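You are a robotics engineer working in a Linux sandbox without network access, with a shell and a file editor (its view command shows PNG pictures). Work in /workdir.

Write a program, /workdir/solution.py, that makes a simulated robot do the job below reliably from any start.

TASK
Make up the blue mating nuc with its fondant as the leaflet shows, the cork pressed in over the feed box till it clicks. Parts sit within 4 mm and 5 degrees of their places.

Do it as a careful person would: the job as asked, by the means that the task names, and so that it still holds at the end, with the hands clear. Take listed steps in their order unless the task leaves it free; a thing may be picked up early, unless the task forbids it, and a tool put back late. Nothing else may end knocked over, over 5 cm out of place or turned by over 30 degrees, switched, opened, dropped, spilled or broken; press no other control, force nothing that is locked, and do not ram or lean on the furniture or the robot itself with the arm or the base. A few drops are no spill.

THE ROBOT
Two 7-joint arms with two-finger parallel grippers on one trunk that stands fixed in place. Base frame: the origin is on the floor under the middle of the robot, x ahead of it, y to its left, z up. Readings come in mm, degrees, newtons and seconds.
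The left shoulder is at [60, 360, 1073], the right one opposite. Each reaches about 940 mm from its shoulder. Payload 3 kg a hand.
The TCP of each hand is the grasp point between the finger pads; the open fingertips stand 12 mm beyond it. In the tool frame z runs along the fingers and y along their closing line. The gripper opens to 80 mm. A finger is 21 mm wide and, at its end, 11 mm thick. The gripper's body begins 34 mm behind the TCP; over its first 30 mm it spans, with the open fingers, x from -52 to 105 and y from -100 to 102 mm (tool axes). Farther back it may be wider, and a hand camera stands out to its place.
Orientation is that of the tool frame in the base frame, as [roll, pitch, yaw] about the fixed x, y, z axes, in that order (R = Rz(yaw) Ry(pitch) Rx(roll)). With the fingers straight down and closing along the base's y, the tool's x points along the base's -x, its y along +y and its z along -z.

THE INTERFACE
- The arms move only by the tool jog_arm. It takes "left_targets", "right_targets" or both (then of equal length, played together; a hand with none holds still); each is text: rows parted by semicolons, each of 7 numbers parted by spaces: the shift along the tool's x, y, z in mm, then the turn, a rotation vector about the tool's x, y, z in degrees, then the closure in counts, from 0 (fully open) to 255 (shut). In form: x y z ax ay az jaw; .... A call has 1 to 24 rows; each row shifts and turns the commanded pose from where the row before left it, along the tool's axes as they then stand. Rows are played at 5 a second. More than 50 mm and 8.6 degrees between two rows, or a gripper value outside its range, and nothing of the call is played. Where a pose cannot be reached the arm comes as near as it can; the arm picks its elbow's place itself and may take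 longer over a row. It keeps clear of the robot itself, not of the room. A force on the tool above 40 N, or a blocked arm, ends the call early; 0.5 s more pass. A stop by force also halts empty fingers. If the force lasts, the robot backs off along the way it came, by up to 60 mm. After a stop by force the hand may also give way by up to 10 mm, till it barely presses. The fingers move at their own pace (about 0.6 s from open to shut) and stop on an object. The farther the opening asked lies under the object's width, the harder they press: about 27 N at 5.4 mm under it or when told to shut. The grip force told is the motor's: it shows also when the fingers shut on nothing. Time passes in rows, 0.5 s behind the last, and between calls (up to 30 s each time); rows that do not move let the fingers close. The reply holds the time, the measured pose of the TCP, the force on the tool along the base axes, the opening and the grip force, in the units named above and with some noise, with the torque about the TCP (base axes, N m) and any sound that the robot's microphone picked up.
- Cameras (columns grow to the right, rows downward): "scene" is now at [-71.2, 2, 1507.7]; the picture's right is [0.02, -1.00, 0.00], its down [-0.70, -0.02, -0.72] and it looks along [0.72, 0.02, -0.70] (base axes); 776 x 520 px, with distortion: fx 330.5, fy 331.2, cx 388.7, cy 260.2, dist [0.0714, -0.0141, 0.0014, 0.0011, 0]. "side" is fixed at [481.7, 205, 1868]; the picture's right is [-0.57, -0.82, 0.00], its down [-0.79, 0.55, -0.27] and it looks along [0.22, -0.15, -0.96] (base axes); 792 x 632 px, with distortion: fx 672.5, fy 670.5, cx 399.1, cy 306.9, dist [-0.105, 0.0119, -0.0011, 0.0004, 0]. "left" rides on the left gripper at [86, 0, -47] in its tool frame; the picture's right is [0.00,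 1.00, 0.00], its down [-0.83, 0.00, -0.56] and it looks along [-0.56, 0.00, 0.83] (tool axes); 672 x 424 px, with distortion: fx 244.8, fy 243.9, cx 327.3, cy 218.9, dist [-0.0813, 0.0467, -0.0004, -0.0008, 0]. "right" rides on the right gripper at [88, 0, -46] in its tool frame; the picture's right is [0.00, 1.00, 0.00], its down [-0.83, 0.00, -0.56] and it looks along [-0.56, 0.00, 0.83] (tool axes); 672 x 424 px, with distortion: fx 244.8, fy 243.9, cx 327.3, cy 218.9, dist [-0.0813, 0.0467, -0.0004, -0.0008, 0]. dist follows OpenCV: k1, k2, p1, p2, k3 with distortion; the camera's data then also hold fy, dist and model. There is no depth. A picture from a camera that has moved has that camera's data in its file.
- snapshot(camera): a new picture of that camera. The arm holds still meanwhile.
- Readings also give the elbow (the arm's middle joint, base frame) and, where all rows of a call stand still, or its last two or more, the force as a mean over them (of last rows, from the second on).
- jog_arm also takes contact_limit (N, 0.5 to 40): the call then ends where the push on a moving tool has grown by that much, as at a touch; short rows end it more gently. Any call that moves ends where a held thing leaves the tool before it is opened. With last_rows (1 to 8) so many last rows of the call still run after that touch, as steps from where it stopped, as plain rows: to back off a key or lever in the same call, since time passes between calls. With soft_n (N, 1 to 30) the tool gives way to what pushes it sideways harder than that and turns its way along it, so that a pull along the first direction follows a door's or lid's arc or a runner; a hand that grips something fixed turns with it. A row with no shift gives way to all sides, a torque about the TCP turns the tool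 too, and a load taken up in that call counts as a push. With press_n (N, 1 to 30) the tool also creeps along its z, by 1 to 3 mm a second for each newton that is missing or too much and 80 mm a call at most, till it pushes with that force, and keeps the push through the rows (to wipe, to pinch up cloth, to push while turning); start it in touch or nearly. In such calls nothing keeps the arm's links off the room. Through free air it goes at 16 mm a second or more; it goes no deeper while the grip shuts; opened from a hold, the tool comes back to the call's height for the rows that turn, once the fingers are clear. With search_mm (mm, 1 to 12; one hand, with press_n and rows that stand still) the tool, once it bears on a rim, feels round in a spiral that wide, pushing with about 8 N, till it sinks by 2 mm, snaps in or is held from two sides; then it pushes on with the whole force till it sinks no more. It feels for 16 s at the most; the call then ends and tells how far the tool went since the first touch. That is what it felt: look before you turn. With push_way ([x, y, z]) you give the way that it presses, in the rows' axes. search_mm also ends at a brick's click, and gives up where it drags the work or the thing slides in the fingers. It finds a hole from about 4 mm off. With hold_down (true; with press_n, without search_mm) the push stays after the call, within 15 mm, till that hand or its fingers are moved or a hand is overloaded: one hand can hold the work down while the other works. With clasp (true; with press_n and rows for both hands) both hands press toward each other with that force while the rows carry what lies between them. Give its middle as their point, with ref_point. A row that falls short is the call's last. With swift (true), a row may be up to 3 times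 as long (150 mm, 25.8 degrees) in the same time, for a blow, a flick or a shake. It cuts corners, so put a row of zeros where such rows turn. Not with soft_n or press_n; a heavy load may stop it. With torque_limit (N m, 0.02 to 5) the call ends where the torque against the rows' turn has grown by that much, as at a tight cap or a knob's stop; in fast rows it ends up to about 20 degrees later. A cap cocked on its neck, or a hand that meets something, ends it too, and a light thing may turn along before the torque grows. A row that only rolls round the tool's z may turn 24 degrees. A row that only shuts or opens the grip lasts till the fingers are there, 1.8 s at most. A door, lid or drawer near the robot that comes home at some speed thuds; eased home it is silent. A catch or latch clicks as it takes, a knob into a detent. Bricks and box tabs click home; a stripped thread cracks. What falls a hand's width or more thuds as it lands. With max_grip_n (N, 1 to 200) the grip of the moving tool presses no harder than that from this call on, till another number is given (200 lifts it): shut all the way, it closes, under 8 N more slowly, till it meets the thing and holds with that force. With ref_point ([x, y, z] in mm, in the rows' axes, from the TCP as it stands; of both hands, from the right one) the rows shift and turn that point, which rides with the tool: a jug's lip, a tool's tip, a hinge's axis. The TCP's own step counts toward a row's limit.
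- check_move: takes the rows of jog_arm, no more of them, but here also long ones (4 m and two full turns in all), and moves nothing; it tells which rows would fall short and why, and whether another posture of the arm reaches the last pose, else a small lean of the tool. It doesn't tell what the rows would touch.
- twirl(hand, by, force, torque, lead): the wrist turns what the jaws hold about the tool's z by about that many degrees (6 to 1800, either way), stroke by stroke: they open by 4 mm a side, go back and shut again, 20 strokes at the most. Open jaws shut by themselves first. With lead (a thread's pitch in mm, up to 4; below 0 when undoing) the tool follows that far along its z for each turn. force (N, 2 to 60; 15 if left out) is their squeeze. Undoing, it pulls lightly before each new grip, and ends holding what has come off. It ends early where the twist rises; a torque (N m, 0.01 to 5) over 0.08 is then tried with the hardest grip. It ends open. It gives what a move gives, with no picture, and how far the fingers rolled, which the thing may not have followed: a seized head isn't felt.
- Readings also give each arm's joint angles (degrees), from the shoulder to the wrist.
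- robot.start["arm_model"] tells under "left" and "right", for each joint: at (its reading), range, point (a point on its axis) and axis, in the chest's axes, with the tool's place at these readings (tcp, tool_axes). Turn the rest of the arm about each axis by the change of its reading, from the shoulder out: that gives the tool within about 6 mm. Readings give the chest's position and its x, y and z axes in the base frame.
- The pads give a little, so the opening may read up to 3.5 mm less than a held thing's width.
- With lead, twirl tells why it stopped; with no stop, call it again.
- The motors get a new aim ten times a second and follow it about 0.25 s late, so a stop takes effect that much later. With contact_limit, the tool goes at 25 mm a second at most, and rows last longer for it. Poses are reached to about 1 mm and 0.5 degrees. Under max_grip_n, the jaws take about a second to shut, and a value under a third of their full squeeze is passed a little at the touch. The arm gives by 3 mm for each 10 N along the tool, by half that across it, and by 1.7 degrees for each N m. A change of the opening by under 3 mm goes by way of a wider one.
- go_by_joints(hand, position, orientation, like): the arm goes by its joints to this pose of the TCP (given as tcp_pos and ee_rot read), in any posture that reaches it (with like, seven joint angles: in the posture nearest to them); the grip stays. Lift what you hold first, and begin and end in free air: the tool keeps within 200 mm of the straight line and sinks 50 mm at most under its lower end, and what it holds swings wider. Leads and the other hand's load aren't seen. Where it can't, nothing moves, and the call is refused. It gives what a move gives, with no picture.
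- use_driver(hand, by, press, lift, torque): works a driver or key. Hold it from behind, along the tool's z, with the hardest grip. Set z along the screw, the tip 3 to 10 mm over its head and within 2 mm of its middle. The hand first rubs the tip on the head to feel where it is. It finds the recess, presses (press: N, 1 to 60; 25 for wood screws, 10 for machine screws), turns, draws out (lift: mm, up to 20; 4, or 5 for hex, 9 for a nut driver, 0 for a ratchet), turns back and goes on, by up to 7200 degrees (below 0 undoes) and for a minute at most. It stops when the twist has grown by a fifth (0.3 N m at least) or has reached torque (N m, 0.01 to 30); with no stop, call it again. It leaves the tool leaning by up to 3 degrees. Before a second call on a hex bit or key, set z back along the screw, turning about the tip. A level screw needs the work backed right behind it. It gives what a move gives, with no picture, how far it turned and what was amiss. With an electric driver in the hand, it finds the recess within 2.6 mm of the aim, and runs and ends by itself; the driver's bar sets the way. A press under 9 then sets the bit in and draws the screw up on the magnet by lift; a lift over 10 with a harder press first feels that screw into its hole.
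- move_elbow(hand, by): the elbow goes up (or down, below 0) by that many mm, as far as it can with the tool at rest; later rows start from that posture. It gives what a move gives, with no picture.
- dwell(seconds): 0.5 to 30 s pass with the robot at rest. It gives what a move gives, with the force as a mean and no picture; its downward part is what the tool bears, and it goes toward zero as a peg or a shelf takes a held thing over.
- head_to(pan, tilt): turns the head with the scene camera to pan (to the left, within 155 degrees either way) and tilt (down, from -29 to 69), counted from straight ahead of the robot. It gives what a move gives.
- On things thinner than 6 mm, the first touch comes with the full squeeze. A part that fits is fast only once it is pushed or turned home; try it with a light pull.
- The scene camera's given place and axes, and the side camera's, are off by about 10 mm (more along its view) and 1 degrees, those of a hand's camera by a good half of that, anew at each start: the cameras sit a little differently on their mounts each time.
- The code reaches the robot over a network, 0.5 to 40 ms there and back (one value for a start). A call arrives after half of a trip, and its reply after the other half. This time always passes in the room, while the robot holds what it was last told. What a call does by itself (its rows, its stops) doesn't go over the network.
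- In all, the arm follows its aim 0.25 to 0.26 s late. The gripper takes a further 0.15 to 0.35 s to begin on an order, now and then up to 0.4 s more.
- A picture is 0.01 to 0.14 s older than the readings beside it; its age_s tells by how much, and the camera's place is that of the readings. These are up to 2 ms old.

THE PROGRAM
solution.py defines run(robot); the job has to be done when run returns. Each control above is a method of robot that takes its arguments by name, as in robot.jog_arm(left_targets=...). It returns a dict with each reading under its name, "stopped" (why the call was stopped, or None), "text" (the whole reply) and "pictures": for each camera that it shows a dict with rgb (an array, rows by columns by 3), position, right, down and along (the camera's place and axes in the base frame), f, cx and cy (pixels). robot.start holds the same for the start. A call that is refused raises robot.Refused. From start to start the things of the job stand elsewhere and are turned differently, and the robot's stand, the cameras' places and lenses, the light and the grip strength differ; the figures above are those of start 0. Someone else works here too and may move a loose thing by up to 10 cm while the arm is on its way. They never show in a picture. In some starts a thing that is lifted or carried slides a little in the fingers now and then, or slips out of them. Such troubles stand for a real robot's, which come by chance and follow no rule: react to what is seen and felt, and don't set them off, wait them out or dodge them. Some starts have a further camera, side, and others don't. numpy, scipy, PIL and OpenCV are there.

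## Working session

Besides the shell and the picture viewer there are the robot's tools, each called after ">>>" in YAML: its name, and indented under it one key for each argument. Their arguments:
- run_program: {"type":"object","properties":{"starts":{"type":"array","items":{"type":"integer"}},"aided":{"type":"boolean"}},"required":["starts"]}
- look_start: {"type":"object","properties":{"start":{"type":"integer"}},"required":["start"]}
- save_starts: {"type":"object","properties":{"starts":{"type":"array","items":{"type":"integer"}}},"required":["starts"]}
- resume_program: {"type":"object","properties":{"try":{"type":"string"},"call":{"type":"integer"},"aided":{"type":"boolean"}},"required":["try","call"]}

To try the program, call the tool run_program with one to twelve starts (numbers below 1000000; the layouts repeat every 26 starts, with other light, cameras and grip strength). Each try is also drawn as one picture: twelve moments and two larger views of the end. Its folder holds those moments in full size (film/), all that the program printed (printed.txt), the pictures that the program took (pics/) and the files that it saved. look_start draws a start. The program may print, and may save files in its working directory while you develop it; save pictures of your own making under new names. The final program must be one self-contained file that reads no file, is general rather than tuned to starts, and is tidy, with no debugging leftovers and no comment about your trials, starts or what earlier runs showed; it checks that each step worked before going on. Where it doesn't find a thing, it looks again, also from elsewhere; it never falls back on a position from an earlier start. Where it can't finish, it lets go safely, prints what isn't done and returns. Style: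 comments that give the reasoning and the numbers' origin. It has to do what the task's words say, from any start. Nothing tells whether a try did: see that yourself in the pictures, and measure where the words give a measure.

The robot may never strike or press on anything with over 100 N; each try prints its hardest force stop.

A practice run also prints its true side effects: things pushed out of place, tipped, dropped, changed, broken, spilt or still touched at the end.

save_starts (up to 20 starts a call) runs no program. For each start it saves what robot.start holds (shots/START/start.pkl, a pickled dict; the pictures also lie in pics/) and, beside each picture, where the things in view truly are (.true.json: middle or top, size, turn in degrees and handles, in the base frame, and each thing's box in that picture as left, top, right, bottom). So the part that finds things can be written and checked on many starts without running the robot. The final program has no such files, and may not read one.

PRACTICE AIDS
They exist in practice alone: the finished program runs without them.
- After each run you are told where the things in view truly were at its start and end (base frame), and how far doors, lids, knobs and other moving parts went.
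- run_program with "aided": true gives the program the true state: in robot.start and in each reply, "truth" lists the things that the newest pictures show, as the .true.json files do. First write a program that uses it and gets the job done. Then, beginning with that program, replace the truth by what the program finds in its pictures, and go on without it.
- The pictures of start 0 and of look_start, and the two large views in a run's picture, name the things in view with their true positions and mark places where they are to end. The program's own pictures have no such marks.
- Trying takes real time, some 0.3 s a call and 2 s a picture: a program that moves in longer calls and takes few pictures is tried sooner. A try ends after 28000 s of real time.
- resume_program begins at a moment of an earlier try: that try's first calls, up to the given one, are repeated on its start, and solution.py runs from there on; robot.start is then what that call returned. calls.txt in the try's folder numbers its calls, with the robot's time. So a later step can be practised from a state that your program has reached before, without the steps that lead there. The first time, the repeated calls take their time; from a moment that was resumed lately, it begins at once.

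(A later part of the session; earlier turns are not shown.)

View /workdir/tmp/a.png

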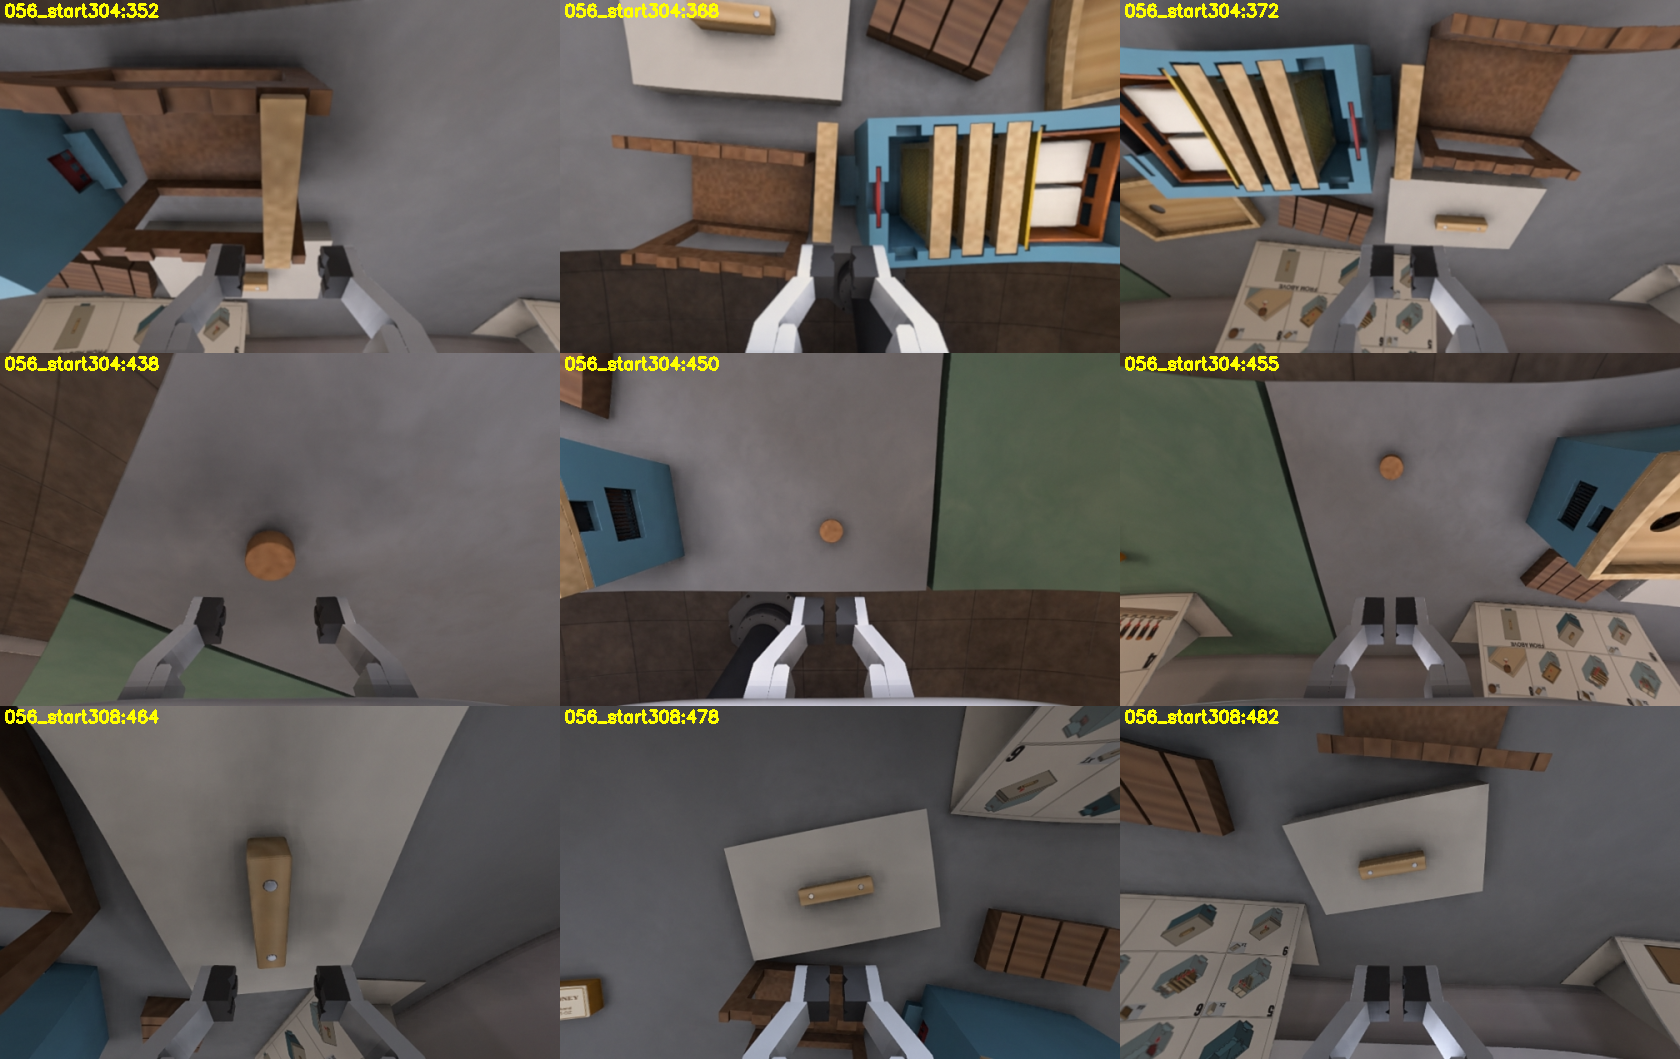

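```bash
cd /workdir && cmp solution.py runs/056_start312/solution.py && cmp solution.py runs/055_start289/solution.py && echo "same file as in the last 24 tries"; grep -n "^import\|^from" solution.py; grep -nic "start [0-9]\|trial\|debug\|truth" solution.py; tail -22 solution.py
```

```text
same file as in the last 24 tries
14:import contextlib
15:import functools
16:import itertools
18:import cv2
19:import numpy as np
20:from scipy.spatial.transform import Rotation
0
        for step in self.steps():
            self.accomplish(step)
            self.doubts.pop(step.thing, None)
            if step.thing.placed and not step.fulfilled():
                self.doubts[step.thing] = f"The {step.thing.name} may sit more than 4 mm or 5 degrees from its place."
            elif step.thing is self.kit.cork and not self.rig.latched:
                self.doubts[step.thing] = "The cork was pressed in, but no click was heard."

    def run(self):
        try:
            self.build()
        except Exception as fault:  # whatever stops the work, a refused call included, the hands still have to be cleared
            print(f"Stopped: {fault}.")
        for tidy in (self.free_hands, *(functools.partial(self.stand_aside, arm) for arm in self.rig.arms)):
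            with contextlib.suppress(Trouble, self.rig.robot.Refused):
                tidy()
        undone = [thing.name for thing in self.kit.things if thing.grips and not thing.placed]
        print(f"Not in place: {', '.join(undone)}." if undone else "The nuc is made up.", *self.doubts.values())


def run(robot):
    Job(robot).run()
```

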